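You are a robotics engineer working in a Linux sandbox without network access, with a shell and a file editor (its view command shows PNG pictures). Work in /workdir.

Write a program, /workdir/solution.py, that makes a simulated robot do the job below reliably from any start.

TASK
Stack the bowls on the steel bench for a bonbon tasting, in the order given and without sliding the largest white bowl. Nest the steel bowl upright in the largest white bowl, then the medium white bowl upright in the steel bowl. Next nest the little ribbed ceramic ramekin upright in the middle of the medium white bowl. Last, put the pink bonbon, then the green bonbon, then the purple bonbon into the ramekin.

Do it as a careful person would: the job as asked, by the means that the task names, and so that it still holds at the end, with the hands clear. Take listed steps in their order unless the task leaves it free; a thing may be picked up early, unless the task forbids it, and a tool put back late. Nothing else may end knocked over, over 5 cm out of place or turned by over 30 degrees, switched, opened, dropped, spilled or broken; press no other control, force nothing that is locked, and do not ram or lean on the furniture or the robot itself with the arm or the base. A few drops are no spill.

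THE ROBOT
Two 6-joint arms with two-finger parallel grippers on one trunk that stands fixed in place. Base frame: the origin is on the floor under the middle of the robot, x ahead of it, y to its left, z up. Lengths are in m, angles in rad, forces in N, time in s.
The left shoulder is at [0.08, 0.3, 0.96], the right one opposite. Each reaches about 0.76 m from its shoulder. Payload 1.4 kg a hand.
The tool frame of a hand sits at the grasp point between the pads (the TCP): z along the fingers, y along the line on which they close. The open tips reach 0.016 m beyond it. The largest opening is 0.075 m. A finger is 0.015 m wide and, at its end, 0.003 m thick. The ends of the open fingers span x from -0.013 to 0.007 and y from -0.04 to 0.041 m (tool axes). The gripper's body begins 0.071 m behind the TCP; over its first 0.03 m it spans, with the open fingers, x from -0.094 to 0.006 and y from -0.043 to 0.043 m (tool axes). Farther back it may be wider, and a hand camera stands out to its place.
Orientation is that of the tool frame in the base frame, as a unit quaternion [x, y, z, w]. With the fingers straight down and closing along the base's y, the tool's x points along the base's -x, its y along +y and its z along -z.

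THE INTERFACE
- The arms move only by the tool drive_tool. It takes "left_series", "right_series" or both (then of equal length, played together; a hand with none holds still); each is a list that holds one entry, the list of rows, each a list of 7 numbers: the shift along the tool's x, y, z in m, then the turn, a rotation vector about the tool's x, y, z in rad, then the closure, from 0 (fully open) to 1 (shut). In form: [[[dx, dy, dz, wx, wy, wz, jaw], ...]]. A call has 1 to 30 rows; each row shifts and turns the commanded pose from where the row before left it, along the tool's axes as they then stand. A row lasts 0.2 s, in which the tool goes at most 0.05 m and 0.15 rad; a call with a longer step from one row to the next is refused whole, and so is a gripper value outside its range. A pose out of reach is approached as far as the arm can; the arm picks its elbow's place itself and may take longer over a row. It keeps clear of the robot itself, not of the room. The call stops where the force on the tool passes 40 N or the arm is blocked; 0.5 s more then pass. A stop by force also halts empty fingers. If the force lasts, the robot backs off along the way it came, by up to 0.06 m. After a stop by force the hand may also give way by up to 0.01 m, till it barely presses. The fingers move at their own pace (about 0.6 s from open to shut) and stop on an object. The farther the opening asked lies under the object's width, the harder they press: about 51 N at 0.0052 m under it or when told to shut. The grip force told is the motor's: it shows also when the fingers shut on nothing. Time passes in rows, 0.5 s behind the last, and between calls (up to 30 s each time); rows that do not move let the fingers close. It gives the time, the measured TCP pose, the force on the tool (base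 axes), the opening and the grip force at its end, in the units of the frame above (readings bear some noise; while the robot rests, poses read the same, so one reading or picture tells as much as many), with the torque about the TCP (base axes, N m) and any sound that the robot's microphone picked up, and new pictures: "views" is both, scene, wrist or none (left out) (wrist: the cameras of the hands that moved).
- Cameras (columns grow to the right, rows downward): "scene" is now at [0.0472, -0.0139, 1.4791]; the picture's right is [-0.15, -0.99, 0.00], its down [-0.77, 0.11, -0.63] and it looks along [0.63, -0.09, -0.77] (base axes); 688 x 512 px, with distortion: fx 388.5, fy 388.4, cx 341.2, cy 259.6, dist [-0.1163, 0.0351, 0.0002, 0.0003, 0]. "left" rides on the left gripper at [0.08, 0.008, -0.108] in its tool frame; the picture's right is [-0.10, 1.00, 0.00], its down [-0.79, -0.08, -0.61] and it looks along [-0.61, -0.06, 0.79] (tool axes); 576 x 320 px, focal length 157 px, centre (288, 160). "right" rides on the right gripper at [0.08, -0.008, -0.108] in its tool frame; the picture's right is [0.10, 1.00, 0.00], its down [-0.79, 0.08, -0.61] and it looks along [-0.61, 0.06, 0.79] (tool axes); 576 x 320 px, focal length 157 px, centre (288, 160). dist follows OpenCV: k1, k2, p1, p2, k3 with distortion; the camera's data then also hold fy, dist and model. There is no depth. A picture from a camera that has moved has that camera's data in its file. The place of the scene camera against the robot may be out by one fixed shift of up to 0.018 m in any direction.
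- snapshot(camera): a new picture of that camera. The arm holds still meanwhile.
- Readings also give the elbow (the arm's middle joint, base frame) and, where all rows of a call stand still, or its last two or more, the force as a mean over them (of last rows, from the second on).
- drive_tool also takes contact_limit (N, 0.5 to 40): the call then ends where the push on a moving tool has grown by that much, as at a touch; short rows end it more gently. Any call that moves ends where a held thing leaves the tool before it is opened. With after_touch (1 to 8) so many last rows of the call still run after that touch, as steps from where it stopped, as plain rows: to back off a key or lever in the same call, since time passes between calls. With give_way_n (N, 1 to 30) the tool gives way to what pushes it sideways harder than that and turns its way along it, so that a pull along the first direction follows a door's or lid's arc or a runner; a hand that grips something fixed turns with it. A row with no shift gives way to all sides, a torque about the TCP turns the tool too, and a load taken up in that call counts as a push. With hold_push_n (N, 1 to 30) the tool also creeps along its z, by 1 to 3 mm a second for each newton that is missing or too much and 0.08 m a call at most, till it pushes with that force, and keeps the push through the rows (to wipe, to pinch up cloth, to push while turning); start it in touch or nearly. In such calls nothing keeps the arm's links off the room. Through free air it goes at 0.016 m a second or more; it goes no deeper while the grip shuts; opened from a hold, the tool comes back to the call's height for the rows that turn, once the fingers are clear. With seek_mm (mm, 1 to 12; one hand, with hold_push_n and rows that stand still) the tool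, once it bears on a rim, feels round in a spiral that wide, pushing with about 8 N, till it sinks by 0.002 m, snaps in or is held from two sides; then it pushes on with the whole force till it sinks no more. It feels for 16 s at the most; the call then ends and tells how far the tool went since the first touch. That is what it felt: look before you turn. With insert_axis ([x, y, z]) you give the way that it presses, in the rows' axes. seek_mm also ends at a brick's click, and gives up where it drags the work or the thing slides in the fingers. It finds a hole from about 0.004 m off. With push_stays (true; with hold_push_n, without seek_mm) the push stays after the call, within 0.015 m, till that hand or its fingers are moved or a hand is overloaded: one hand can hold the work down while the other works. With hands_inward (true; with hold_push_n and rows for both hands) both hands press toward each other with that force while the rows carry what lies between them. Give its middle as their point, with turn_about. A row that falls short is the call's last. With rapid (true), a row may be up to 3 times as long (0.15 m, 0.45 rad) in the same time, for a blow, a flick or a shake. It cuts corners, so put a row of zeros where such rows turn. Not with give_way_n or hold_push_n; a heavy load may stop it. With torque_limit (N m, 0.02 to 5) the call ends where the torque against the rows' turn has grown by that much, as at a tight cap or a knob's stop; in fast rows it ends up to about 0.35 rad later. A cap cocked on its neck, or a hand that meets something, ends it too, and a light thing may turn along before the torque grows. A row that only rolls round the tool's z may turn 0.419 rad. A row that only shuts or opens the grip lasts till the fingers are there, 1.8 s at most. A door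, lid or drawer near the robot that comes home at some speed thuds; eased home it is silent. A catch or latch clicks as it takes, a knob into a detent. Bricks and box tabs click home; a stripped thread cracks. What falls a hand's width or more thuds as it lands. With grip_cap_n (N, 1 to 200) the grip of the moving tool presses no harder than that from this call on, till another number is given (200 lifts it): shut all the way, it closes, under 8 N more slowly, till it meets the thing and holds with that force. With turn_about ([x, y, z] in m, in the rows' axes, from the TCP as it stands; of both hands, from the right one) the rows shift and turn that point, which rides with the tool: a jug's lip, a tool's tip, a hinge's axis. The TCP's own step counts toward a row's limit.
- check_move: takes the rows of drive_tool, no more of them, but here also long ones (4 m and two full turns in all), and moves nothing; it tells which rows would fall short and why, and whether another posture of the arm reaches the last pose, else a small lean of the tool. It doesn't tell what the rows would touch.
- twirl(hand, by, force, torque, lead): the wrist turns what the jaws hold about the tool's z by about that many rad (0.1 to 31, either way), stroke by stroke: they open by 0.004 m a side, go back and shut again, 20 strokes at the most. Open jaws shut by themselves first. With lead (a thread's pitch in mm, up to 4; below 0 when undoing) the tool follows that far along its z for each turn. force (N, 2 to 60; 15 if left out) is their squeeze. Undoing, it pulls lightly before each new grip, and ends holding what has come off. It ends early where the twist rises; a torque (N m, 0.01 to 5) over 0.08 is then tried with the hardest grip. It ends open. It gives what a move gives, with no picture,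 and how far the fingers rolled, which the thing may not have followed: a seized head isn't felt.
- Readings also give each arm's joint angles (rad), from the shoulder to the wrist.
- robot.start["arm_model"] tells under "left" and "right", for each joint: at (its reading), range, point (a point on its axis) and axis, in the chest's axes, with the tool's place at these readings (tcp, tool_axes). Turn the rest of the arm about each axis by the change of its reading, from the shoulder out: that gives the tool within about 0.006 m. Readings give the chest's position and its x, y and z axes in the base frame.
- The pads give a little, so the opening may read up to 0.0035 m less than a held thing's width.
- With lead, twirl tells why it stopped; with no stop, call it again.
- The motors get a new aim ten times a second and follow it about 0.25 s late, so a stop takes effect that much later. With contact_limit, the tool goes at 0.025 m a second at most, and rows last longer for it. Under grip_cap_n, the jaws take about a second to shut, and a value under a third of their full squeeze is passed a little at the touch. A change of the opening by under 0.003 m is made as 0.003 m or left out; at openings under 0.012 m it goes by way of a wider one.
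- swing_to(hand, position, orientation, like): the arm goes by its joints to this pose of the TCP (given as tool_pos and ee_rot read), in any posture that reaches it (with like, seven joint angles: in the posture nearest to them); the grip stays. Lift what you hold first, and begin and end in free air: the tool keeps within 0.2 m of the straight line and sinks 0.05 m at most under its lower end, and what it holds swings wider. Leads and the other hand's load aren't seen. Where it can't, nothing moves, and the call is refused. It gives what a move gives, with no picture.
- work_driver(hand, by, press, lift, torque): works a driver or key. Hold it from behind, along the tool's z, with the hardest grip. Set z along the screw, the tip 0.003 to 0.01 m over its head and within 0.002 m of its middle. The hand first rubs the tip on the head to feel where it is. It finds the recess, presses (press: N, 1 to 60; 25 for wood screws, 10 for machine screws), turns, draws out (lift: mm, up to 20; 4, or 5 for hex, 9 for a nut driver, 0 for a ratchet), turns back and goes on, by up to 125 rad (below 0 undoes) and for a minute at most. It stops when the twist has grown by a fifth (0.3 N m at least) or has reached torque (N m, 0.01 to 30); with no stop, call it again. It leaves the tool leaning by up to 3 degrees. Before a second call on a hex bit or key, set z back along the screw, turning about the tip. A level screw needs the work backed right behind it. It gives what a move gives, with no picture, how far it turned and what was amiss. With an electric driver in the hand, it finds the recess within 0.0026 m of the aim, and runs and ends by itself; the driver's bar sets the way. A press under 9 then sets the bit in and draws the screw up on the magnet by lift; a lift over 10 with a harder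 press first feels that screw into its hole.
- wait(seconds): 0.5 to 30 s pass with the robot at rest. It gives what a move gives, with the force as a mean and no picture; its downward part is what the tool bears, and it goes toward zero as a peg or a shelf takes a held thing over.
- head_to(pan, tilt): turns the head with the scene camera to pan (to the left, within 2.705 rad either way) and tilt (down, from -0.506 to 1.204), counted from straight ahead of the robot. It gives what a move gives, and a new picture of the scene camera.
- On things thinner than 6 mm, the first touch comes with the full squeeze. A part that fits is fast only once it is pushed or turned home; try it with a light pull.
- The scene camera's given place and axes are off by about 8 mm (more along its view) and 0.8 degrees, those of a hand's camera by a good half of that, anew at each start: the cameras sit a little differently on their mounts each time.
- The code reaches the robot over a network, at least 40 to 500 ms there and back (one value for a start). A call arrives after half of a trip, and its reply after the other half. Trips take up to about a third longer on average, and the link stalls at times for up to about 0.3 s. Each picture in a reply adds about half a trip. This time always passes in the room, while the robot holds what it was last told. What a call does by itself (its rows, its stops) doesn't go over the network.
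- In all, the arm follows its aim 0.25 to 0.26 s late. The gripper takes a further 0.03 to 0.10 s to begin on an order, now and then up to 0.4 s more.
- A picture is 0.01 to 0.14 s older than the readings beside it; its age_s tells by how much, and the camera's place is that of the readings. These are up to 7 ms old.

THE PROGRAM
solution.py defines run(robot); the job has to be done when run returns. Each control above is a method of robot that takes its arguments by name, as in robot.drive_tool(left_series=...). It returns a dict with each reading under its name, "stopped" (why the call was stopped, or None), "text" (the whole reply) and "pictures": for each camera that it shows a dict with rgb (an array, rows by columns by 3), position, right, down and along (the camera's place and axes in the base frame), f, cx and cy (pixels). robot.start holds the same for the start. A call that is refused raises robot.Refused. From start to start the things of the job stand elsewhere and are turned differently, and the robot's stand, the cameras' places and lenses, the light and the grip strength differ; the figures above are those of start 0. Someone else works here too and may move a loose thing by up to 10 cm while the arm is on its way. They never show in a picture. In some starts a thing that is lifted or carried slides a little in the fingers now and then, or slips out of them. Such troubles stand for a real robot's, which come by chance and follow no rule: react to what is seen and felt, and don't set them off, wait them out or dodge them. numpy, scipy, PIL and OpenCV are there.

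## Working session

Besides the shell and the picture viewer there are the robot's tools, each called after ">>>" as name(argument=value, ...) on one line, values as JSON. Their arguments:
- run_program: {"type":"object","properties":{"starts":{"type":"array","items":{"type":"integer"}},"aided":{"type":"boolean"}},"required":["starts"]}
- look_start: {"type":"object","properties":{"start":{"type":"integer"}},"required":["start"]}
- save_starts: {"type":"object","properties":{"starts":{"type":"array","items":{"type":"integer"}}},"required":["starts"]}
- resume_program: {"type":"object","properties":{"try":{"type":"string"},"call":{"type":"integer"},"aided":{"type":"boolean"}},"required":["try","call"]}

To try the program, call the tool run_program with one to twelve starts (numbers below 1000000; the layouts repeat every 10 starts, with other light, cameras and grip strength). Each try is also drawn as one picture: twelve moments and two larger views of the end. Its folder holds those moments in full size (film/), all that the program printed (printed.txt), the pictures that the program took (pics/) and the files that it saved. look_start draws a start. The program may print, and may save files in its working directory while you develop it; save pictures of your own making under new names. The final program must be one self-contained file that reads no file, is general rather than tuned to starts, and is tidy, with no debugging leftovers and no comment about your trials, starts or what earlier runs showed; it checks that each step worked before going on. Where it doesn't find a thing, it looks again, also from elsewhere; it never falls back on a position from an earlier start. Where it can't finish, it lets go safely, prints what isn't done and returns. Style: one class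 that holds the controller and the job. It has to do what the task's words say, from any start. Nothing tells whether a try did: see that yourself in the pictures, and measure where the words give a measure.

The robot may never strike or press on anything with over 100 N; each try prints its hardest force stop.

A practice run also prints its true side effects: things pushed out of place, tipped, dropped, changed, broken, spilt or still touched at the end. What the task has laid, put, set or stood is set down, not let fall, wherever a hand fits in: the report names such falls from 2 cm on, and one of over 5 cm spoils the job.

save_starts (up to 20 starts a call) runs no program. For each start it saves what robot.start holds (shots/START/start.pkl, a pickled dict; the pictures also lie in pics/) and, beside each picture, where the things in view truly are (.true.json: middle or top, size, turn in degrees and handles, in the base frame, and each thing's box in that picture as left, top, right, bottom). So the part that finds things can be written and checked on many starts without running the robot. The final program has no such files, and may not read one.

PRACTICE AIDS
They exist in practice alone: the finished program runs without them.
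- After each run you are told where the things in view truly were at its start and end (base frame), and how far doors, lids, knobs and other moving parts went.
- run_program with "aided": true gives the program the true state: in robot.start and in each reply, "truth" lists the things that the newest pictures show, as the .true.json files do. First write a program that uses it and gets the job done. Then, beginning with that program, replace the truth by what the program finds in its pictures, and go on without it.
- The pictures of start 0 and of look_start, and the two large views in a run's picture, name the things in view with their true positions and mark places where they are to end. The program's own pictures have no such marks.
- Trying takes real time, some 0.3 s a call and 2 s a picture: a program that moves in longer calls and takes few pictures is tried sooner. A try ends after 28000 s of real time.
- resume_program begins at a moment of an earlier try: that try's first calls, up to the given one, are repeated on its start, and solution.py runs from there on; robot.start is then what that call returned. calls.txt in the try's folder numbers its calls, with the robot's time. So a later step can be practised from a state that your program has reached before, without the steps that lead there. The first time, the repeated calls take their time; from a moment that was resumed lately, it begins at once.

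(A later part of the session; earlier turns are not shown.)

```bash
cd /workdir/dev; cat summ.py; cat gf.py; cat src/d_dev.py; ls ../runs/029_start11 ; python3 summ.py 29 11 18
```

```text
import sys,re,glob
# summ.py RUN [starts]: the course of each try in short
for d in sorted(glob.glob(f'/workdir/runs/{int(sys.argv[1]):03d}_start*'),key=lambda d:int(d.split('start')[1])):
    s=d.split('start')[1]
    if sys.argv[2:] and s not in sys.argv[2:]: continue
    out=f'S{s}:';lar=None;last='';fit=0
    for l in open(d+'/dev.txt'):
        l=l.rstrip();m=re.search(r'fit(\d+)',l)
        if m: fit=int(m[1])
        m=re.search(r'lar \[ *(\S+) +(\S+?) *\]',l)
        if m:
            p=(float(m[1]),float(m[2]))
            if lar and abs(p[0]-lar[0])+abs(p[1]-lar[1])>2.5: out+=f' LAR{p[0]-lar[0]:+.0f}{p[1]-lar[1]:+.0f}@f{fit}';lar=p
            lar=lar or p
        if m:=re.search(r'TAKE (.)\S+ (...).* pitch (\d+) gape (\S+)',l): out+=f' | f{fit+1} {m[2]}.{m[1]}{m[3]}'+('n' if m[4] in('0.037','0.018') else '')
        elif m:=re.search(r'(?:jaws .|PINCHED) (0.0|True|False)(?: ->)? (\S+) F (\S+)',l): out+=f' o{m[2]}'+(f'/{m[3]}' if m[1]!='0.0' else '')
        elif m:=re.search(r'LAY .* \[',l): out+=' >bench'
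        elif m:=re.search(r'release cost \S+ at \[.* (\S+) *\] tilt (\d+)',l): last=f' h{float(m[1]):.0f}t{m[2]}'
        elif 'let go, moved' in l: out+=last;last=''
        elif 'PEER' in l: out+=' PEER'+l.split('PEER')[1][:9].replace(' ','')
        elif '!!' in l:
            if 'swing' not in l: out+=' !!'+l.split()[1]+(' SLIP' if 'left the tool' in l else ' '+l[-60:])
        elif not l.startswith('[') and 'left the tool' not in l: out+=' {'+l[:70].replace('Not seen where expected','unseen').replace(' bonbon','').replace('hand ','')+'}'
    print(out)
from t_survey import *
import re
# gf.py RUN START from to hand
d=f'/workdir/runs/{int(sys.argv[1]):03d}_start{sys.argv[2]}';L=pickle.load(open(d+'/log.pkl','rb'));h=sys.argv[5]
for i in range(int(sys.argv[3]),int(sys.argv[4])):
    n,kw,r=L[i]
    if n=='snapshot':
        if kw['camera']!='scene': print('     ',i+1,[(tname(o)[:3],(np.array(o['centre'])*1e3).round().astype(int).tolist(),o['tilt'],{k:v for k,v in o.items() if k not in('name','centre','size','yaw','tilt','box','bbox')}) for o in r.get('truth',[]) if tname(o) in BONBONS])
        continue
    if h+'_opening' in r and h+'_series' in kw: print(i+1,n[:5],len(kw[h+'_series'][0]),'t',r['time'],'cl %.1f'%((1-kw[h+'_series'][0][-1][6])*75),kw.get('grip_cap_n',''),'o',r[h+'_opening'],'F',r[h+'_gripper_force'],r[h+'_tool_pos'],r[h+'_ft_force'],r['stopped'] or '')

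# ---- development logging ----
import pickle, time, traceback
np.set_printoptions(precision=1, suppress=True, linewidth=220, floatmode='fixed')
_make_view = make_view
_print = print
def note(*a):
    with open('dev.txt', 'a') as f: _print(*a, file=f)
print = note
def make_view(camera, picture):
    v = _make_view(camera, picture); v.picture = picture; return v
def tname(o):
    n = o['name']
    if n == 'mixing bowl': return LARGE if max(o['size']) > .19 else STEEL
    if o['centre'][0] > .78 and 'bonbon' in n: return None
    return {'weighing bowl': MEDIUM, 'ramekin': RAMEKIN, 'heart bonbon': PINK, 'pointed bonbon': GREEN, 'domed bonbon': PURPLE}.get(n)
class Proxy:
    def __init__(s, robot):
        s.r = robot; s.start = robot.start; s.Refused = robot.Refused; s.log = []; s.truth = {}; s.last = robot.start
    def __getattr__(s, name):
        def call(**kw):
            r = getattr(s.r, name)(**kw)
            s.log.append((name, kw, {k: v for k, v in r.items() if k != 'pictures'}))
            if 'time' in r and 'left_tool_pos' in r: s.last = r
            if r.get('truth'): s.truth.update({tname(o): o for o in r['truth']})
            if r.get('stopped') or any('sound' in k or 'heard' in k for k in r): print('   !!', len(s.log), name, r.get('stopped'), {k: v for k, v in r.items() if 'sound' in k or 'heard' in k})
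            return r
        return call
class Dev(BowlStacker):
    nfit = 0; tag = ''; quiet = False
    def pinch(s, hand, narrowest):
        s.quiet = True
        try: r = super().pinch(hand, narrowest)
        finally: s.quiet = False
        s.say(f'    PINCHED {r} {s.arms[hand].opening * 1e3:.1f} F {s.arms[hand].squeeze}'); return r
    def say(s, *a): note(f'[{len(s.robot.log):3d} {s.robot.last["time"]:5.0f}s]', *a)
    def marks(s, pairs, state):
        r = super().marks(pairs, state); s.sups = getattr(s, 'sups', []) + [{(m.name, m.view.camera): m.support for m in r}]; return r
    def peer(s, hand, pose, find):
        s.say('PEER', find.__name__[5:], hand); return super().peer(hand, pose, find)
    def go_on(s):
        s.say('GO ON'); return super().go_on()
    def update(s, views, hands=()):
        d = {k: v for k, v in s.__dict__.items() if k != 'robot'}; names = s.known() + list(hands)
        pickle.dump((d, [(v.camera, v.picture) for v in views], names, s.robot.truth, s.tag), open(f'fit{s.nfit:03d}.pkl', 'wb'))
        s.sups = []; r = super().update(views, hands)
        out = ''
        for n in names:
            a = [next((f'{u[n, v.camera] * 100:.0f}' + ('' if u is s.sups[-1] else 'x') for u in s.sups[::-1] if (n, v.camera) in u), '-') for v in views]
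            if set(a) != {'-'}: out += f' {n[:3]} ' + '/'.join(a) + (' GONE' if n in r and r[n].gone else '')
        T = s.robot.truth
        if LARGE in T and LARGE in s.frames:
            mid = lambda n: apply(s.pose(n), Z[None] * SHAPES[n].height / 2)[0]
            off = mid(LARGE) - T[LARGE]['centre']
            if s.tag in T and s.tag in s.frames:
                out += f' | {s.tag[:3]} err {(mid(s.tag) - T[s.tag]["centre"] - off) * 1e3} tilt {np.degrees(np.arccos(min(s.pose(s.tag)[2, 2], 1))):.0f}/{T[s.tag].get("tilt")} rel {(np.array(T[s.tag]["centre"]) - T[LARGE]["centre"]) * 1e3} lar {np.array(T[LARGE]["centre"][:2]) * 1e3}'
        s.say(f'  fit{s.nfit}' + out); s.nfit += 1
        return r
    def follow(s, hand, poses, pace, corrections):
        n = len(s.robot.log); super().follow(hand, poses, pace, corrections)
        want = s.leaned(hand, poses[-1]); got = s.pose(hand)
        s.say(f'    move {hand[0]} to {want[:3, 3] * 1e3} miss {(got[:3, 3] - want[:3, 3]) * 1e3} {np.degrees(np.linalg.norm(difference(want, got)[0])):.1f}deg lean {np.degrees(np.linalg.norm(difference(want, poses[-1])[0])):.0f} calls {len(s.robot.log) - n} bias {(s.arms[hand].bias * 1e3).round().astype(int)}')
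    def set_jaws(s, hand, opening, **o):
        p = s.place_of(hand); super().set_jaws(hand, opening, **o)
        if s.quiet and s.arms[hand].squeeze < 0.9: return
        s.say(f'    jaws {hand[0]} {opening * 1e3:.1f} -> {s.arms[hand].opening * 1e3:.1f} F {s.robot.last[hand + "_gripper_force"]} moved {(s.place_of(hand) - p) * 1e3}')
    def ease(s, hand, bias):
        p = s.place_of(hand); super().ease(hand, bias); s.say(f'    ease, moved {(s.place_of(hand) - p) * 1e3} bias {bias * 1e3}')
    def close_in(s, hand, name, grip):
        super().close_in(hand, name, grip); a = unit(grip[:3, 2] * [1, 1, 0]); m = s.place_of(hand) - (s.pose(name) @ grip)[:3, 3]
        s.say(f'    CLOSED IN along {m @ a * 1e3:.1f} side {m @ np.cross(Z, a) * 1e3:.1f} up {m[2] * 1e3:.1f}')
    def let_go(s, hand, opening):
        p = s.place_of(hand); super().let_go(hand, opening); s.say(f'    let go, moved {(s.place_of(hand) - p) * 1e3}')
    def take(s, hand, name, grip, gape):
        s.tag = name; s.say('TAKE', hand, name, 'pitch %.0f' % np.degrees(np.arccos(-grip[2, 2])), 'gape', gape); return super().take(hand, name, grip, gape)
    def lay(s, hand, target):
        s.tag = s.held(hand); s.say('LAY', hand, s.tag, target if isinstance(target, str) else target * 1e3); return super().lay(hand, target)
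    def rate_lays(s, hand, name, target, grips):
        r = super().rate_lays(hand, name, target, grips)
        if len(grips) == 1: s.say(f'  release cost {r[0][0]:.1f} at {r[1][0][:3, 3] * 1e3} tilt {np.degrees(np.arccos(min(r[1][0][2, 2], 1))):.0f}')
        return r
def run(robot):
    p = Proxy(robot); b = Dev(p); t0 = time.time()
    try: b.work()
    except Exception: print(traceback.format_exc()); _print(traceback.format_exc()[-400:])
    print('real', round(time.time() - t0), 'cpu', round(time.process_time()), 'robot', round(p.last['time']))
    pickle.dump(p.log, open('log.pkl', 'wb'))
calls.txt
dev.txt
film
film.png
fit000.pkl
fit001.pkl
fit002.pkl
fit003.pkl
fit004.pkl
fit005.pkl
fit006.pkl
fit007.pkl
fit008.pkl
fit009.pkl
fit010.pkl
fit011.pkl
fit012.pkl
fit013.pkl
fit014.pkl
fit015.pkl
fit016.pkl
fit017.pkl
fit018.pkl
fit019.pkl
fit020.pkl
fit021.pkl
fit022.pkl
fit023.pkl
fit024.pkl
fit025.pkl
fit026.pkl
fit027.pkl
fit028.pkl
fit029.pkl
fit030.pkl
fit031.pkl
fit032.pkl
fit033.pkl
fit034.pkl
fit035.pkl
fit036.pkl
fit037.pkl
fit038.pkl
fit039.pkl
fit040.pkl
fit041.pkl
fit042.pkl
fit043.pkl
fit044.pkl
fit045.pkl
fit046.pkl
fit047.pkl
fit048.pkl
fit049.pkl
fit050.pkl
fit051.pkl
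fit052.pkl
fit053.pkl
fit054.pkl
fit055.pkl
fit056.pkl
fit057.pkl
fit058.pkl
fit059.pkl
fit060.pkl
fit061.pkl
fit062.pkl
fit063.pkl
fit064.pkl
fit065.pkl
fit066.pkl
fit067.pkl
fit068.pkl
fit069.pkl
fit070.pkl
fit071.pkl
fit072.pkl
fit073.pkl
fit074.pkl
fit075.pkl
fit076.pkl
fit077.pkl
fit078.pkl
fit079.pkl
fit080.pkl
fit081.pkl
fit082.pkl
fit083.pkl
fit084.pkl
fit085.pkl
fit086.pkl
fit087.pkl
fit088.pkl
fit089.pkl
fit090.pkl
fit091.pkl
fit092.pkl
fit093.pkl
fit094.pkl
fit095.pkl
fit096.pkl
fit097.pkl
fit098.pkl
fit099.pkl
fit100.pkl
fit101.pkl
fit102.pkl
fit103.pkl
fit104.pkl
fit105.pkl
log.pkl
pics
printed.txt
solution.py
S11: | f3 ste.r57 o4.4 h4t0 LAR-3+1@f10 | f12 med.l64 o4.8 h9t3 | f20 ram.l60 o5.8 h18t6 | f28 pin.r48 !!164 SLIP !!172 SLIP o21.6/6.2 h20t14 | f36 gre.l44 o28.2/3.2 >bench h0t0 | f44 gre.r48 o26.5/4.9 h29t14 | f52 pur.l32 o30.6/0.1 {The left has no good grip on the purple.} | f56 pur.l32 o30.4/0.1 {The left has no good grip on the purple.} | f60 pur.l36 o29.2/0.1 {The left has no good grip on the purple.} | f64 pur.l36 !!418 SLIP o25.9/0.0 {The left has no good grip on the purple.} | f68 pur.l36 o21.2/3.5 {The left does not hold the purple.} | f73 pur.l36 o21.8/0.1 {The left has no good grip on the purple.} | f77 pur.l36 !!543 SLIP | f81 pur.l40 o20.5/0.0 {The left has no good grip on the purple.} | f85 pur.l44 o20.6/0.1 {The left has no good grip on the purple.} | f89 pur.l44 o24.2/2.5 >bench h0t0 | f97 pur.r44 o27.4/2.3 h28t14 {real 2463 cpu 107 robot 965}
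S18: | f3 ste.r53 o4.8 h4t0 | f12 med.l64 o4.2 h4t0 | f20 ram.l60 o5.7 h10t3 | f30 pin.r48 !!166 SLIP o27.6/5.8 h14t7 | f38 gre.l44 !!218 SLIP o31.2/0.0 {The left has no good grip on the green.} | f43 gre.l44 o31.2/0.0 {The left has no good grip on the green.} | f47 gre.l44 o22.5/4.5 >bench h0t0 | f55 gre.r48 o27.3/3.0 h19t7 | f64 pur.l32 !!391 SLIP o31.8/0.0 {The left has no good grip on the purple.} | f68 pur.l32 o26.4/2.6 >bench h0t0 | f76 pur.r40 o27.0/2.6 h24t7 {The purple is not seen where it was expected.} PEERin_bowls {real 2009 cpu 82 robot 760}
```

```bash
cd /workdir/dev; ls ../runs | sed 's/_start/ /' | awk '{a[$1]=a[$1]" "$2} END{for(k in a) print k, a[k]}' | sort; for f in src/x_exp*.py; do echo "=== $f"; cat $f; done | cut -c1-260
```

```text
002  0
003  3
004  3
006  3
007  0 3
008  3
009  3
010  0 1 2 3 4 5 6 7 8 9
011  10 11 12 13 14 15 16 17 18 19
012  1 4
013  0 1 2 3 4 5 6 7 8 9
014  10 12 13 15 16 17 18 19
015  20 21 22 23 26 27 29
016  29
017  21 22 23 26 27 29
018  23
019  22 23 29
020  21 22 23 29
021  22 23 29
022  22 23 29
023  0 1 2 3 4 5 6 7 8 9
024  22 23 29
025  21 22 23 28 29
026  21 22 23 29
027  20 21 22 23 27 29
028  21 23 27 29
029  10 11 12 13 14 15 16 17 18 19
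=== src/x_exp.py

class Exp(Dev):
    def update(s, views, hands=()): return BowlStacker.update(s, views, hands)
    def fit(s, views, names):
        r = super().fit(views, [n for n in names if n not in BOWLS[1:] or not s.only])
        for n in s.known(names): r.setdefault(n, SimpleNamespace(cameras=set(), missed=False, gone=False, support=0, weight=0))
        return r
    only = False
    def grip_at(s, hand, name, pitch):
        for p in np.radians(np.arange(pitch, 66, 3)):
            cos, sin = np.cos(p), np.sin(p)
            x, z = -sin * Z - cos * Y, -cos * Z + sin * Y
            g = from_axes(x, np.cross(z, x), z, 3 * MM * Z) @ rigid(shift=-CORNER)
            c, g = s.rate_takes(hand, s.pose(name), g[None], 0.046)
            if c[0] < 1.9 or np.isfinite(c[0]) and p > 0.8: return g[0], np.degrees(p)
        raise RuntimeError('no grip')
    def trial(s, hand, name, pitch, e, to):
        arm = s.arms[hand]; s.tag = name
        g0, pitch = s.grip_at(hand, name, pitch)
        ahead = unit(g0[:3, 2] * [1, 1, 0]); g = rigid(shift=e * MM * ahead) @ g0
        s.set_jaws(hand, 0.044)
        s.travel(hand, backed_off(s.pose(name) @ g, 0.07)); s.look(hand, name)
        s.move(hand, backed_off(s.pose(name) @ g, 0.03), 1, 0.015); s.look(hand, name)
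        s.touch_down(hand, s.pose(name) @ g); s.look(hand, name)
        def rel():
            c = apply(s.pose(hand), CORNER[None])[0] - s.place_of(name)
            return np.array([c @ ahead, c @ np.cross(Z, ahead), c[2]]) * 1e3
        def st(): return f" {arm.opening * 1e3:.1f}/{arm.squeeze:.1f}"
        r0 = rel(); t0 = s.robot.truth[name]
        o = ''; pr = ''
        def ladder(*mm):
            r = s.robot.drive_tool(left_series=[[[0] * 6 + [1 - m / 75] for m in mm]], views='none'); s.read(r); arm.closure = 1 - mm[-1] / 75
            if r['stopped']: s.swing(hand, arm.q + arm.bias)
            return f" {mm[-1]:.1f}:{arm.opening * 1e3:.1f}/{arm.squeeze:.1f}" + '!' * bool(r['stopped'])
        pr += ladder(40.5, 37)
        for a in np.arange(30.1, 25.2, -0.8):
            pr += ladder(a + 3.5, a)
            if arm.squeeze > 3: break
        note('PROBES', pr); o = st()
        s.send(hand, [arm.command] * 3); o += st(); r1 = rel(); t1 = t2 = t3 = s.robot.truth[name]
        here = s.pose(hand); lost = 0
        try:
            if arm.squeeze > 1.5:
                s.move(hand, raised(here, 0.012), 0); o += st(); t2 = t3 = s.robot.truth[name]
                if t2['centre'][2] > t0['centre'][2] + .004:
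                    up = raised(here, 0.016); side = np.cross(Z, ahead); w = [rigid(shift=side * k) @ up for k in (.012, -.012, .012, -.012, 0)]
                    s.follow(hand, w, 0.025, 0); o += st(); s.read(s.robot.wait(seconds=1)); o += st(); s.send(hand, [arm.command]); t3 = s.robot.truth[name]
        except RuntimeError: lost = 1
        mv = lambda t: (np.array(t['centre']) - t0['centre']) * 1e3
        note(f'TRIAL {name[:3]} {hand[0]} pitch {pitch:.0f} e {e} to {to} rel {r0[0]:.1f} {r0[1]:.1f} {r0[2]:.1f} d {r1[0]-r0[0]:.1f} {r1[1]-r0[1]:.1f} {r1[2]-r0[2]:.1f} mv {mv(t1) @ ahead:.0f} lift {mv(t2)[2]:.0f} {mv(t3)[2]:.0f} tilt {t0["tilt"]} {t3["tilt"]
        b = arm.bias.copy(); s.move(hand, here, 0); arm.bias = b
        s.set_jaws(hand, 0.044)
        s.move(hand, backed_off(s.pose(hand), 0.05), 0, 0.02)
        s.doubt(name, 0, np.array([0.006, 0.006, 0]))
    def work(s):
        s.clear_view(); s.survey()
        T = s.robot.truth; k = [(.594,-.348),(.711,-.399),(.687,-.357),(.675,-.392),(.625,-.5),(.582,-.401),(.677,-.273),(.707,-.208),(.722,-.327),(.648,-.429)]
        k = int(np.argmin(np.linalg.norm(np.array(k) - T[STEEL]['centre'][:2], axis=1))); rnd = np.random.default_rng(k + 100)
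        s.calibrate('left'); s.only = True
        for i in range(12):
            name = GREEN if i % 6 > 2 else PURPLE
            try:
                if name not in s.frames: s.withdraw(); s.survey()
                if name not in s.frames or s.place_of(name)[0] < 0.505: continue
                s.trial('left', name, [23, 32, 38][rnd.integers(3)] + 6 * (name == GREEN), [-4, -2.7, -1.4][(i + k) % 3] - 1.8 * (name == GREEN), 25.3)
            except (RuntimeError, s.robot.Refused) as e:
                note('ERR', e); s.attempt(lambda: s.set_jaws('left', 0.044)); s.attempt(lambda: s.move('left', backed_off(s.pose('left'), 0.05), 0))
        s.withdraw()
Dev = Exp
=== src/x_exp2.py

class Exp(Dev):
    out = ''
    def update(s, views, hands=()): return BowlStacker.update(s, views, hands)
    def set_jaws(s, hand, opening, **o):
        arm = s.arms[hand]
        try: BowlStacker.set_jaws(s, hand, opening, **o)
        except RuntimeError: s.out += '!'
        if o.get('grip_cap_n') == 2 and (arm.squeeze > 0.9 or abs(arm.opening - opening) > .001): s.out += f' {opening * 1e3:.0f}:{arm.opening * 1e3:.1f}/{arm.squeeze:.1f}'
    def series(s, hand, name, count, pitch):
        arm = s.arms[hand]; s.tag = name
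        for p in np.radians(np.arange(pitch, 66, 3)):
            cos, sin = np.cos(p), np.sin(p); x, z = -sin * Z - cos * Y, -cos * Z + sin * Y
            g = from_axes(x, np.cross(z, x), z, 3 * MM * Z - (2.7 if name == PURPLE else 4.3) * MM * Y) @ rigid(shift=-CORNER)
            c, g = s.rate_takes(hand, s.pose(name), g[None], 0.046); g = g[0]
            if c[0] < 1.9 or np.isfinite(c[0]) and p > 0.8: break
        s.set_jaws(hand, 0.046, grip_cap_n=200); s.close_in(hand, name, g)
        a = unit(g[:3, 2] * [1, 1, 0]); m = (s.place_of(hand) - (s.pose(name) @ g)[:3, 3]) * 1e3
        s.out = f'{m @ a:.1f} {m[2]:.1f} ['; t0 = s.robot.truth[name]
        for k in range(count):
            if k: s.set_jaws(hand, 0.037); s.out += ' |'
            s.pinch(hand, 0.0245)
            if arm.squeeze < 2: break
        here = s.pose(hand); t3 = s.robot.truth[name]
        if arm.squeeze > 2:
            try:
                up = raised(here, 0.016); side = np.cross(Z, a)
                s.follow(hand, [up] + [rigid(shift=side * k) @ up for k in (.012, -.012, .012, -.012, 0)], 0.025, 0)
            except RuntimeError: s.out += ' STOP'
            t3 = s.robot.truth[name]; s.out += f' ] {arm.opening * 1e3:.1f}/{arm.squeeze:.1f}'
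            s.attempt(lambda: s.move(hand, here, 0))
        mv = (np.array(t3['centre']) - t0['centre']) * 1e3
        note('SER', name[:3], f'{np.degrees(p):.0f}', s.out, f'mv {mv @ a:.0f} {mv[2]:.0f}')
        s.set_jaws(hand, 0.044); s.move(hand, backed_off(s.pose(hand), 0.05), 0, 0.02); s.doubt(name, 0, np.array([0.006, 0.006, 0]))
    def work(s):
        s.clear_view(); s.survey()
        for hand, name, n in ('right', PINK, 3), ('left', GREEN, 4), ('left', PURPLE, 4):
            for i in range(n):
                try:
                    if not s.arms[hand].calibrated: s.calibrate(hand)
                    if name not in s.frames: s.withdraw(); s.survey()
                    if name not in s.frames or s.place_of(name)[0] < 0.505: continue
                    s.series(hand, name, 5, (26, 32)[i % 2] if name == PURPLE else (32, 41)[i % 2])
                except (RuntimeError, s.robot.Refused) as e:
                    note('ERR', e); s.attempt(lambda: s.set_jaws(hand, 0.044)); s.attempt(s.withdraw)
        s.withdraw()
Dev = Exp
=== src/x_exp3.py

class Exp(Dev):
    out = ''
    def update(s, views, hands=()): return BowlStacker.update(s, views, hands)
    def fit(s, views, names):
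        r = super().fit(views, [n for n in names if n not in BOWLS[1:] or not s.only])
        for n in s.known(names): r.setdefault(n, SimpleNamespace(cameras=set(), missed=False, gone=False, support=0, weight=0))
        return r
    only = False
    def set_jaws(s, hand, opening, **o):
        arm = s.arms[hand]
        try: BowlStacker.set_jaws(s, hand, opening, **o)
        except RuntimeError: s.out += '!'
        if opening < .029: s.out += f' {opening * 1e3:.1f}:{arm.opening * 1e3:.1f}/{arm.squeeze:.1f}' + '*' * int(arm.opening < opening - .0008)
    def pinch(s, hand, narrowest):
        arm, opening = s.arms[hand], 0.0284
        while opening > narrowest:
            s.set_jaws(hand, opening)
            if arm.squeeze > 2.2: return True
            opening -= np.clip((3.2 - arm.squeeze) / 2000, 0.0005, 0.0012)
            s.set_jaws(hand, 0.034)
    def series(s, hand, name, count, pitch):
        arm = s.arms[hand]; s.tag = name
        for p in np.radians(np.arange(pitch, 66, 3)):
            cos, sin = np.cos(p), np.sin(p); x, z = -sin * Z - cos * Y, -cos * Z + sin * Y
            g = from_axes(x, np.cross(z, x), z, 3 * MM * Z - SHAPES[name].aim * Y) @ rigid(shift=-CORNER)
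            c, g = s.rate_takes(hand, s.pose(name), g[None], 0.046); g = g[0]
            if c[0] < 1.9 or np.isfinite(c[0]) and p > 0.8: break
        s.set_jaws(hand, 0.046)
        s.travel(hand, backed_off(s.pose(name) @ g, 0.05)); s.look(hand, name)
        s.move(hand, backed_off(s.pose(name) @ g, 0.03), 1, 0.015); s.look(hand, name)
        s.touch_down(hand, s.pose(name) @ g); s.look(hand, None)
        a = unit(g[:3, 2] * [1, 1, 0]); m = (s.place_of(hand) - (s.pose(name) @ g)[:3, 3]) * 1e3
        s.out = f'{m @ a:.1f} {m[2]:.1f} ['; t0 = s.robot.truth[name]
        for k in range(count):
            if k: s.set_jaws(hand, 0.046 if k % 2 else 0.034); s.out += ' |'
            if not s.pinch(hand, 0.0235): break
        here = s.pose(hand); t3 = s.robot.truth[name]
        if arm.squeeze > 2:
            try:
                up = raised(here, 0.016); side = np.cross(Z, a)
                s.follow(hand, [up] + [rigid(shift=side * k) @ up for k in (.012, -.012, .012, -.012, 0)], 0.025, 0)
            except RuntimeError: s.out += ' STOP'
            t3 = s.robot.truth[name]; s.out += f' ] {arm.opening * 1e3:.1f}/{arm.squeeze:.1f}'
            s.attempt(lambda: s.move(hand, here, 0))
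        mv = (np.array(t3['centre']) - t0['centre']) * 1e3
        note('SER', name[:3], f'{np.degrees(p):.0f}', s.out, f'mv {mv @ a:.0f} {mv[2]:.0f}')
        s.set_jaws(hand, 0.044); s.move(hand, backed_off(s.pose(hand), 0.05), 0, 0.02); s.doubt(name, 0, np.array([0.006, 0.006, 0]))
    def work(s):
        s.clear_view(); s.survey()
        for hand, name, n in ('right', PINK, 3), ('left', GREEN, 4), ('left', PURPLE, 4):
            for i in range(n):
                try:
                    if not s.arms[hand].calibrated: s.calibrate(hand)
                    s.only = True
                    if name not in s.frames: s.withdraw(); s.survey()
                    if name not in s.frames or s.place_of(name)[0] < 0.505: continue
                    s.series(hand, name, 5, (26, 32)[i % 2] if name == PURPLE else (38, 44)[i % 2])
                except (RuntimeError, s.robot.Refused) as e:
                    note('ERR', e); s.attempt(lambda: s.set_jaws(hand, 0.044)); s.attempt(s.withdraw)
        s.withdraw()
Dev = Exp
=== src/x_exp4.py

class Exp(Dev):
    out = ''
    def update(s, views, hands=()): return BowlStacker.update(s, views, hands)
    def fit(s, views, names):
        r = super().fit(views, [n for n in names if n not in BOWLS[1:] or not s.only])
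        for n in s.known(names): r.setdefault(n, SimpleNamespace(cameras=set(), missed=False, gone=False, support=0, weight=0))
        return r
    only = False
    def jaws(s, hand, opening, rows=1, **o):
        arm = s.arms[hand]; arm.closure = float(1 - opening / WIDEST)
        r = s.robot.drive_tool(views='none', **{hand + '_series': [[[0, 0, 0, 0, 0, 0, arm.closure]] * rows]}, **o); s.read(r)
        if r['stopped']: arm.command = arm_frames(hand, arm.q)[-1]
        return f'{arm.opening * 1e3:.1f}/{arm.squeeze:.1f}' + '!' * bool(r['stopped'])
    def series(s, hand, name, count, pitch):
        arm = s.arms[hand]; s.tag = name
        for p in np.radians(np.arange(pitch, 66, 3)):
            cos, sin = np.cos(p), np.sin(p); x, z = -sin * Z - cos * Y, -cos * Z + sin * Y
            g = from_axes(x, np.cross(z, x), z, 3 * MM * Z - SHAPES[name].aim * Y) @ rigid(shift=-CORNER)
            c, g = s.rate_takes(hand, s.pose(name), g[None], 0.046); g = g[0]
            if c[0] < 1.9 or np.isfinite(c[0]) and p > 0.8: break
        s.set_jaws(hand, 0.046, grip_cap_n=200)
        s.travel(hand, backed_off(s.pose(name) @ g, 0.05)); s.look(hand, name)
        s.move(hand, backed_off(s.pose(name) @ g, 0.03), 1, 0.015); s.look(hand, name)
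        s.touch_down(hand, s.pose(name) @ g); s.look(hand, None)
        a = unit(g[:3, 2] * [1, 1, 0]); m = (s.place_of(hand) - (s.pose(name) @ g)[:3, 3]) * 1e3
        note('SER', name[:3], f'{np.degrees(p):.0f} {m @ a:.1f} {m[2]:.1f}'); idle = 0
        for k in range(count):
            T = s.rng.uniform(0.0263, 0.0283); kind = 'ABC'[s.rng.integers(3)]
            pre = s.jaws(hand, T + 0.006, grip_cap_n=200)
            if kind == 'B': pre += ' ' + s.jaws(hand, T + 0.003, grip_cap_n=1)
            r1 = s.jaws(hand, T, grip_cap_n=2 if kind == 'C' else 1); f = arm.squeeze
            r2 = s.jaws(hand, T, 2)
            note('CL', name[:3], k, kind, f'{T * 1e3:.1f}', r1, r2, '|', pre)
            if f < 0.6 and T < 0.0273: idle += 1
            elif f > 1: idle = 0
            if idle >= 3: break
        s.set_jaws(hand, 0.044, grip_cap_n=200); s.move(hand, backed_off(s.pose(hand), 0.05), 0, 0.02); s.doubt(name, 0, np.array([0.006, 0.006, 0]))
    def work(s):
        s.rng = np.random.default_rng(int(s.robot.start['pictures']['scene']['rgb'].sum()))
        s.clear_view(); s.survey()
        for hand, name, n in ('right', PINK, 2), ('left', GREEN, 2), ('left', PURPLE, 2):
            for i in range(n):
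                try:
                    if not s.arms[hand].calibrated: s.calibrate(hand)
                    s.only = True
                    if name not in s.frames: s.withdraw(); s.survey()
                    if name not in s.frames or s.place_of(name)[0] < 0.505: continue
                    s.series(hand, name, 18, (26, 32)[i % 2] if name == PURPLE else (38, 44)[i % 2])
                except (RuntimeError, s.robot.Refused) as e:
                    note('ERR', e); s.attempt(lambda: s.set_jaws(hand, 0.044)); s.attempt(s.withdraw)
        s.withdraw()
Dev = Exp
=== src/x_exp5.py

class Exp(Dev):
    out = ''
    def update(s, views, hands=()): return BowlStacker.update(s, views, hands)
    def fit(s, views, names):
        r = super().fit(views, [n for n in names if n not in BOWLS[1:] or not s.only])
        for n in s.known(names): r.setdefault(n, SimpleNamespace(cameras=set(), missed=False, gone=False, support=0, weight=0))
        return r
    only = False
    def jaws(s, hand, opening, rows=1, **o):
        arm = s.arms[hand]; arm.closure = float(1 - opening / WIDEST)
        r = s.robot.drive_tool(views='none', **{hand + '_series': [[[0, 0, 0, 0, 0, 0, arm.closure]] * rows]}, **o); s.read(r)
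        if r['stopped']: arm.command = arm_frames(hand, arm.q)[-1]
        return f'{arm.opening * 1e3:.1f}/{arm.squeeze:.1f}' + '!' * bool(r['stopped'])
    def series(s, hand, name, count, pitch):
        arm = s.arms[hand]; s.tag = name
        for p in np.radians(np.arange(pitch, 66, 3)):
            cos, sin = np.cos(p), np.sin(p); x, z = -sin * Z - cos * Y, -cos * Z + sin * Y
            g = from_axes(x, np.cross(z, x), z, 3 * MM * Z - SHAPES[name].aim * Y) @ rigid(shift=-CORNER)
            c, g = s.rate_takes(hand, s.pose(name), g[None], 0.046); g = g[0]
            if c[0] < 1.9 or np.isfinite(c[0]) and p > 0.8: break
        s.set_jaws(hand, 0.046, grip_cap_n=2)
        s.travel(hand, backed_off(s.pose(name) @ g, 0.05)); s.look(hand, name)
        s.move(hand, backed_off(s.pose(name) @ g, 0.03), 1, 0.015); s.look(hand, name)
        a = unit(g[:3, 2] * [1, 1, 0]); out = ''; fails = 0
        for k in range(count):
            if k % 2 == 0:
                if k: s.jaws(hand, 0.046); s.move(hand, backed_off(s.pose(name) @ g, 0.02), 0, 0.02); s.doubt(name, 0, np.array([0.002, 0.002, 0])); s.look(hand, None)
                if s.place_of(name)[0] < 0.505: break
                s.touch_down(hand, s.pose(name) @ g @ rigid(shift=Y * s.rng.uniform(-.002, .002)))
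                m = (s.place_of(hand) - (s.pose(name) @ g)[:3, 3]) * 1e3; out += f' [{m @ a:.0f},{m[2]:.0f}]'
            T = 0.0285 + s.rng.uniform(-.0003, .0003); up = (0.006, 0.009)[s.rng.integers(2)]; out += ' |' + 'ab'[up > .007]; stalls = 0; ok = False
            while T > 0.0245:
                s.jaws(hand, T + up, grip_cap_n=2)
                out += f' {T * 1e3:.1f}>' + s.jaws(hand, T)
                short = arm.opening > T + 0.0013
                if short and stalls < 2: stalls += 1; s.ease(hand, arm.bias); continue
                if arm.squeeze > 2.2: ok = True; break
                T -= np.clip((3.3 - arm.squeeze) / 2200, 0.0005, 0.0013)
            if not ok: break
        note('SER', name[:3], f'{np.degrees(p):.0f}', out, '' if ok else 'FAIL')
        s.jaws(hand, 0.044); s.move(hand, backed_off(s.pose(hand), 0.05), 0, 0.02); s.doubt(name, 0, np.array([0.006, 0.006, 0]))
    def work(s):
        s.rng = np.random.default_rng(int(s.robot.start['pictures']['scene']['rgb'].sum()))
        s.clear_view(); s.survey()
        for hand, name, n in ('right', PINK, 2), ('left', GREEN, 2), ('left', PURPLE, 2):
            for i in range(n):
                try:
                    if not s.arms[hand].calibrated: s.calibrate(hand)
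                    s.only = True
                    if name not in s.frames: s.withdraw(); s.survey()
                    if name not in s.frames or s.place_of(name)[0] < 0.505: continue
                    s.series(hand, name, 10, (26, 32)[i % 2] if name == PURPLE else (38, 44)[i % 2])
                except (RuntimeError, s.robot.Refused) as e:
                    note('ERR', e); s.attempt(lambda: s.set_jaws(hand, 0.044)); s.attempt(s.withdraw)
        s.withdraw()
Dev = Exp
=== src/x_exp6.py

class Exp(Dev):
    out = ''
    def update(s, views, hands=()): return BowlStacker.update(s, views, hands)
    def fit(s, views, names):
        r = super().fit(views, [n for n in names if n not in BOWLS[1:] or not s.only])
        for n in s.known(names): r.setdefault(n, SimpleNamespace(cameras=set(), missed=False, gone=False, support=0, weight=0))
        return r
    only = False
    def jaws(s, hand, opening, rows=1, **o):
        arm = s.arms[hand]; arm.closure = float(1 - opening / WIDEST)
        r = s.robot.drive_tool(views='none', **{hand + '_series': [[[0, 0, 0, 0, 0, 0, arm.closure]] * rows]}, **o); s.read(r)
        if r['stopped']: arm.command = arm_frames(hand, arm.q)[-1]
        return f'{arm.opening * 1e3:.1f}/{arm.squeeze:.1f}' + '!' * bool(r['stopped'])
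    def series(s, hand, name, count, pitch):
        arm = s.arms[hand]; s.tag = name
        for p in np.radians(np.arange(pitch, 66, 3)):
            cos, sin = np.cos(p), np.sin(p); x, z = -sin * Z - cos * Y, -cos * Z + sin * Y
            g = from_axes(x, np.cross(z, x), z, 3 * MM * Z - SHAPES[name].aim * Y) @ rigid(shift=-CORNER)
            c, g = s.rate_takes(hand, s.pose(name), g[None], 0.046); g = g[0]
            if c[0] < 1.9 or np.isfinite(c[0]) and p > 0.8: break
        s.set_jaws(hand, 0.046, grip_cap_n=200)
        s.travel(hand, backed_off(s.pose(name) @ g, 0.05)); s.look(hand, name)
        s.move(hand, backed_off(s.pose(name) @ g, 0.03), 1, 0.015); s.look(hand, name)
        s.touch_down(hand, s.pose(name) @ g); s.move(hand, raised(s.pose(hand), 0.003), 1); s.look(hand, None)
        a = unit(g[:3, 2] * [1, 1, 0]); m = (s.place_of(hand) - (s.pose(name) @ g)[:3, 3]) * 1e3
        note('SER', name[:3], f'{np.degrees(p):.0f} {m @ a:.1f} {m[2]:.1f}')
        for k in range(count):
            if s.W < 0.019: break
            kind = MODES[s.rng.integers(len(MODES))]; T = s.W - s.rng.uniform(0.0006, 0.002); cap = 200 if kind[0] == 'U' else float(kind[1:].strip('q'))
            s.jaws(hand, T + 0.006); t0 = s.robot.last['time']
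            asks = {'U1': [T, T + .002], 'U2': [T, T, T + .002], 'C2q': [T, T, T, T + .002]}.get(kind)
            if asks:
                rows = [[0, 0, 0.0001 * (-1) ** i * (i < len(asks) // 2 * 2), 0, 0, 0, float(1 - o / WIDEST)] for i, o in enumerate(asks)]
                r = s.robot.drive_tool(views='none', grip_cap_n=cap, **{hand + '_series': [rows]}); s.read(r); arm.closure = rows[-1][-1]
                r1 = f'{arm.opening * 1e3:.1f}/{arm.squeeze:.1f}' + '!' * bool(r['stopped'])
            else: r1 = s.jaws(hand, T, grip_cap_n=cap)
            dt = s.robot.last['time'] - t0
            s.read(s.robot.wait(seconds=0.5))
            note('CL', name[:3], k, kind, f'{T * 1e3:.1f}', r1, f'{arm.opening * 1e3:.1f}/{arm.squeeze:.1f}', f'{s.W * 1e3:.1f} {dt:.1f}')
            if arm.squeeze > 0.7: s.W += 0.5 * (arm.opening + min(arm.squeeze, 5) / 3500 - s.W)
            else: s.W = min(s.W, (s.W + arm.opening) / 2) - 0.0002
        s.jaws(hand, 0.044); s.move(hand, backed_off(s.pose(hand), 0.05), 0, 0.02); s.doubt(name, 0, np.array([0.006, 0.006, 0]))
    def work(s):
        s.rng = np.random.default_rng(int(s.robot.start['pictures']['scene']['rgb'].sum()))
        s.clear_view(); s.survey(); s.W = 0.029
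        hand, name = 'right', PINK
        for i in range(4):
            try:
                if not s.arms[hand].calibrated: s.calibrate(hand)
                s.only = True
                if name not in s.frames: s.withdraw(); s.survey()
                if name not in s.frames or s.place_of(name)[0] < 0.505: continue
                s.series(hand, name, 45, 41); s.W = max(s.W, 0.025)
            except (RuntimeError, s.robot.Refused) as e:
                note('ERR', e); s.attempt(lambda: s.set_jaws(hand, 0.044)); s.attempt(s.withdraw)
        s.withdraw()
MODES = 'U0', 'U1', 'U2', 'C2q', 'C1', 'C2', 'C4', 'C7.5'
Dev = Exp
```

```bash
cd /workdir; for r in 002_start0 003_start3 004_start3 006_start3 007_start0 008_start3 010_start0 011_start10 012_start1 013_start0 014_start10 015_start20 016_start29 017_start21 018_start23 019_start22 020_start21 021_start22 022_start22 023_start0; do echo "== $r"; grep -n "grip_cap_n" runs/$r/solution.py | cut -c1-220; done; cat dev/capscan.py
```

```text
== 002_start0
== 003_start3
== 004_start3
== 006_start3
798:        self.send(hand, [arm.command], grip_cap_n=force)
== 007_start0
849:        self.send(hand, [arm.command], grip_cap_n=force)
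== 008_start3
849:        self.send(hand, [arm.command], grip_cap_n=force)
== 010_start0
954:        self.send(hand, [arm.command], grip_cap_n=force)
== 011_start10
954:        self.send(hand, [arm.command], grip_cap_n=force)
== 012_start1
996:        self.send(hand, [arm.command], grip_cap_n=force)
== 013_start0
1005:        self.send(hand, [arm.command], grip_cap_n=force)
== 014_start10
1005:        self.send(hand, [arm.command], grip_cap_n=force)
== 015_start20
== 016_start29
32:            r0 = go([still(44)], grip_cap_n=200)
33:            r = go([mv(23) for _ in range(1 + extra)], grip_cap_n=cap); r2 = robot.wait(seconds=0.5); r3 = robot.wait(seconds=1)
== 017_start21
1212:        self.set_jaws(hand, thing.shut, grip_cap_n=thing.squeeze)
1449:        try: s.set_jaws(hand, to * MM, grip_cap_n=4)
== 018_start23
== 019_start22
1212:        self.set_jaws(hand, thing.shut, grip_cap_n=thing.squeeze)
1428:        s.set_jaws(hand, 0.02, grip_cap_n=3); w = arm.opening * 1e3; note('W', w, arm.squeeze); s.set_jaws(hand, 0.04)
1440:                    r = R.drive_tool(right_series=[rows(to, n, 1)], views='none', grip_cap_n=cap); r2 = R.wait(seconds=1.2)
== 020_start21
1212:        self.set_jaws(hand, thing.shut, grip_cap_n=thing.squeeze)
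== 021_start22
1212:        self.set_jaws(hand, thing.shut, grip_cap_n=thing.squeeze)
1433:            r = s.robot.drive_tool(views='none', grip_cap_n=CAP, **{hand + '_series': [[[0] * 6 + [1 - TO / 75]]]})
== 022_start22
1206:            self.set_jaws(hand, opening, grip_cap_n=2)
1224:        self.set_jaws(hand, thing.shut, grip_cap_n=thing.squeeze)
1439:        if o.get('grip_cap_n') == 2 and (arm.squeeze > 0.9 or abs(arm.opening - opening) > .001): s.out += f' {opening * 1e3:.0f}:{arm.opening * 1e3:.1f}/{arm.squeeze:.1f}'
1447:        s.set_jaws(hand, 0.046, grip_cap_n=200); s.close_in(hand, name, g)
== 023_start0
1208:            self.set_jaws(hand, opening, grip_cap_n=2)
1227:        self.set_jaws(hand, gape, grip_cap_n=200)
import pickle,glob,re
for d in sorted(glob.glob('/workdir/runs/*_start*')):
    try: log=pickle.load(open(d+'/log.pkl','rb'))
    except Exception as e: continue
    cap={'left':200,'right':200};prev={'left':0,'right':0};out=''
    for name,kw,r,*_ in log:
        if name!='drive_tool': continue
        for h in cap:
            if h+'_series' in kw:
                cap[h]=kw.get('grip_cap_n',cap[h]);c=kw[h+'_series'][0][-1][6]
                if c>0.8 and prev[h]<=0.8 and cap[h]<20: out+=f' c{cap[h]}:{r[h+"_opening"]*1e3:.1f}/{r[h+"_gripper_force"]}'
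                prev[h]=c
    if out: print(d.split('/')[-1],out[:260])
```

```bash
cd /workdir; python3 dev/capscan.py; sed -n 940,960p runs/010_start0/solution.py; sed -n 1420,1450p runs/019_start22/solution.py | cut -c1-240;  sed -n 1425,1445p runs/021_start22/solution.py | cut -c1-240; grep -n "^CAP\|^TO\|CAP, TO" runs/021_start22/solution.py
```

```text
007_start0  c4:25.7/2.5 c4:23.2/5.4 c4:0.9/0.0 c4:24.5/4.7
007_start3  c4:27.9/4.7 c4:22.2/5.4
010_start0  c4:42.2/3.2 c4:27.0/5.6 c4:23.6/5.0 c4:27.3/3.9 c4:24.2/4.2
010_start1  c4:26.7/6.1 c4:23.9/6.5 c4:26.0/3.4 c4:20.2/3.1 c4:23.9/3.8 c4:18.2/8.6 c4:17.3/4.1 c4:24.2/3.3 c4:22.3/6.3 c4:23.0/6.2 c4:23.9/3.0
010_start2  c4:26.7/3.8 c4:43.9/2.5 c4:21.8/5.2 c4:0.0/15.2 c4:40.7/4.0 c4:18.7/3.6 c4:0.0/23.0 c4:26.3/3.7
010_start3  c4:27.6/6.9 c4:26.4/4.9 c4:21.6/0.1 c4:24.3/2.7 c4:0.0/42.0 c4:14.7/3.0 c4:0.0/25.1
010_start4  c4:40.3/3.5 c4:40.7/3.0 c4:42.9/3.3 c4:41.4/3.2 c4:39.6/2.6 c4:33.7/3.3 c4:27.8/3.4 c4:25.2/6.9 c4:27.4/7.0
010_start6  c4:27.2/5.7 c4:41.8/3.1 c4:20.0/2.7 c4:14.4/11.5 c4:18.2/1.8 c4:18.4/2.0 c4:18.0/2.2
010_start7  c4:36.7/2.4 c4:24.5/6.3 c4:26.2/4.3 c4:15.0/2.7 c4:0.3/0.2
010_start8  c4:35.6/5.6 c4:24.4/5.7
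010_start9  c4:27.1/4.3 c4:22.1/6.0 c4:23.8/6.7 c4:11.1/12.4 c4:0.8/0.0
011_start10  c10:24.8/7.4
011_start11  c13:25.8/10.4
011_start12  c16:26.5/12.1
011_start13  c19:26.0/13.3
012_start1  c6:27.4/6.5
013_start0  c6:26.4/5.7
013_start2  c6:26.0/5.8
013_start3  c6:27.3/7.5
013_start4  c6:27.8/5.7
013_start5  c6:26.9/7.8
013_start6  c6:26.8/1.0 c6:26.8/6.0
013_start8  c6:25.0/0.7 c6:23.4/5.5
013_start9  c6:26.1/6.9
019_start23  c4:28.0/5.1 c2:28.0/5.6 c1:28.0/5.3 c4:28.0/6.6 c2:28.0/4.1 c1:28.0/5.4 c4:27.2/6.9 c2:27.2/5.7 c1:27.2/5.6 c4:26.4/14.0 c2:27.2/2.9 c1:27.2/6.4 c4:26.8/4.8 c2:26.8/5.1 c1:26.8/5.1 c4:27.2/3.2 c2:27.2/2.6 c1:27.6/1.4 c4:24.0/1.0 c2:24.0/6.7 c1:30.0/0.0 c4:25.
019_start29  c4:30.5/0.0 c2:29.0/0.5 c1:29.3/0.2 c4:28.5/13.2 c2:27.8/9.2 c1:27.8/7.4 c4:27.0/5.1 c2:27.0/5.5 c1:27.0/5.2 c4:22.7/10.8 c2:22.5/6.9 c1:23.5/1.7 c4:22.5/5.2 c2:22.5/5.4 c1:23.5/0.0 c4:22.2/6.3 c2:23.5/1.5 c1:22.2/18.2 c4:23.2/4.1 c2:24.0/0.5 c1:24.3/0.1 c4:2
        if self.held(hand):
            body = np.vstack([body, apply(self.in_hand(hand), skin(SHAPES[self.held(hand)]))])
        lowest = max(start[2, 3], goal[2, 3])
        for height in lowest + np.arange(0, 0.25, 0.008):
            first, last = (raised(pose, height - pose[2, 3]) for pose in (start, goal))
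            across = np.array([self.leaned(hand, pose) for pose in between(first, last)])
            if clearing_rise(across, body, relief).max() < -0.012:
                break
        down = between(last, goal) if come_down else []
        self.follow(hand, [*between(start, first), *across, *down], 0.025, 0)

    def set_jaws(self, hand, opening, force=200):
        arm = self.arms[hand]
        arm.closure = float(np.clip(1 - opening / WIDEST, 0, 1))
        self.send(hand, [arm.command], grip_cap_n=force)

    def let_go(self, hand, opening):
        """Lets the arm go slack, so that a load settles on what is under it and the hand does not spring up, and
        opens the fingers."""
        arm = self.arms[hand]
        arm.bias = np.zeros(6)
class Exp(Dev):
    def update(s, views, hands=()): return BowlStacker.update(s, views, hands)
    def work(s):
        s.clear_view(); s.survey(); hand, name = 'right', PINK; arm = s.arms[hand]
        s.calibrate(hand)
        grips, lean = grips_on(SHAPES[name]); c, g = s.rate_takes(hand, s.pose(name), grips, 0.046); g = g[(c + 0.2 * np.arange(len(c))).argmin()]
        s.set_jaws(hand, 0.046); s.close_in(hand, name, g)
        s.move(hand, raised(s.pose(name) @ g, 0.002), 2)
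        s.set_jaws(hand, 0.02, grip_cap_n=3); w = arm.opening * 1e3; note('W', w, arm.squeeze); s.set_jaws(hand, 0.04)
        R = s.robot; sg = [1]
        def rows(mm, n, tiny):
            out = []
            for _ in range(n):
                sg[0] *= -1; out.append([0, 0, 0, 0, 0, 0.002 * sg[0] * tiny, 1 - mm / 75])
            return out
        rd = lambda r: f"{r['right_opening'] * 1e3:.1f}/{r['right_gripper_force']:.1f}" + '!' * bool(r['stopped'])
        for rep in range(3):
            for n in range(1, 7):
                for cap, to, start in (4, w - 2, 40), (2, w - 2, 40), (4, 0, 40), (2, 0, 40), (1, 0, 40), (200, w - 0.5, w + 4.5):
                    r0 = R.drive_tool(right_series=[rows(start + (rep - 1) * (cap < 200), 1, 0)], views='none')
                    r = R.drive_tool(right_series=[rows(to, n, 1)], views='none', grip_cap_n=cap); r2 = R.wait(seconds=1.2)
                    note(f"M cap {cap} to {'w' if to else 0} n {n} dt {r['time'] - r0['time']:.1f} {rd(r0)} {rd(r)} {rd(r2)}")
        s.set_jaws(hand, 0.046)
Dev = Exp
            cos, sin = np.cos(p), np.sin(p); x, z = -sin * Z - cos * Y, -cos * Z + sin * Y
            g = from_axes(x, np.cross(z, x), z, 3 * MM * Z - (2.7 if name == PURPLE else 4.3) * MM * Y) @ rigid(shift=-CORNER)
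            c, g = s.rate_takes(hand, s.pose(name), g[None], 0.046); g = g[0]
            if c[0] < 1.9 or np.isfinite(c[0]) and p > 0.8: break
        s.set_jaws(hand, 0.044); s.close_in(hand, name, g)
        out = ''
        for k in range(count):
            s.robot.drive_tool(views='none', **{hand + '_series': [[[0] * 6 + [1 - (35 + k % 4 * 0.8) / 75]]]})
            r = s.robot.drive_tool(views='none', grip_cap_n=CAP, **{hand + '_series': [[[0] * 6 + [1 - TO / 75]]]})
            out += f" {r[hand + '_opening'] * 1e3:.1f}/{r[hand + '_gripper_force']:.1f}" + '!' * bool(r['stopped'])
            if r['stopped']: s.read(r); arm.closure = 1 - TO / 75; s.swing(hand, arm.q + arm.bias - s.sag(hand, CORNER, 1.3))
            if k and r[hand + '_gripper_force'] < 0.5 and last < 0.5: break
            last = r[hand + '_gripper_force']
        s.read(r); note('SER', name[:3], f'{np.degrees(p):.0f}', out)
        s.set_jaws(hand, 0.044); s.move(hand, backed_off(s.pose(hand), 0.05), 0, 0.02); s.doubt(name, 0, np.array([0.006, 0.006, 0]))
    def work(s):
        s.clear_view(); s.survey()
        for hand, name, n in ('right', PINK, 3), ('left', GREEN, 4), ('left', PURPLE, 3):
            for i in range(n):
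                try:
                    if not s.arms[hand].calibrated: s.calibrate(hand)
1452:CAP, TO = 1.5, 26.3
```

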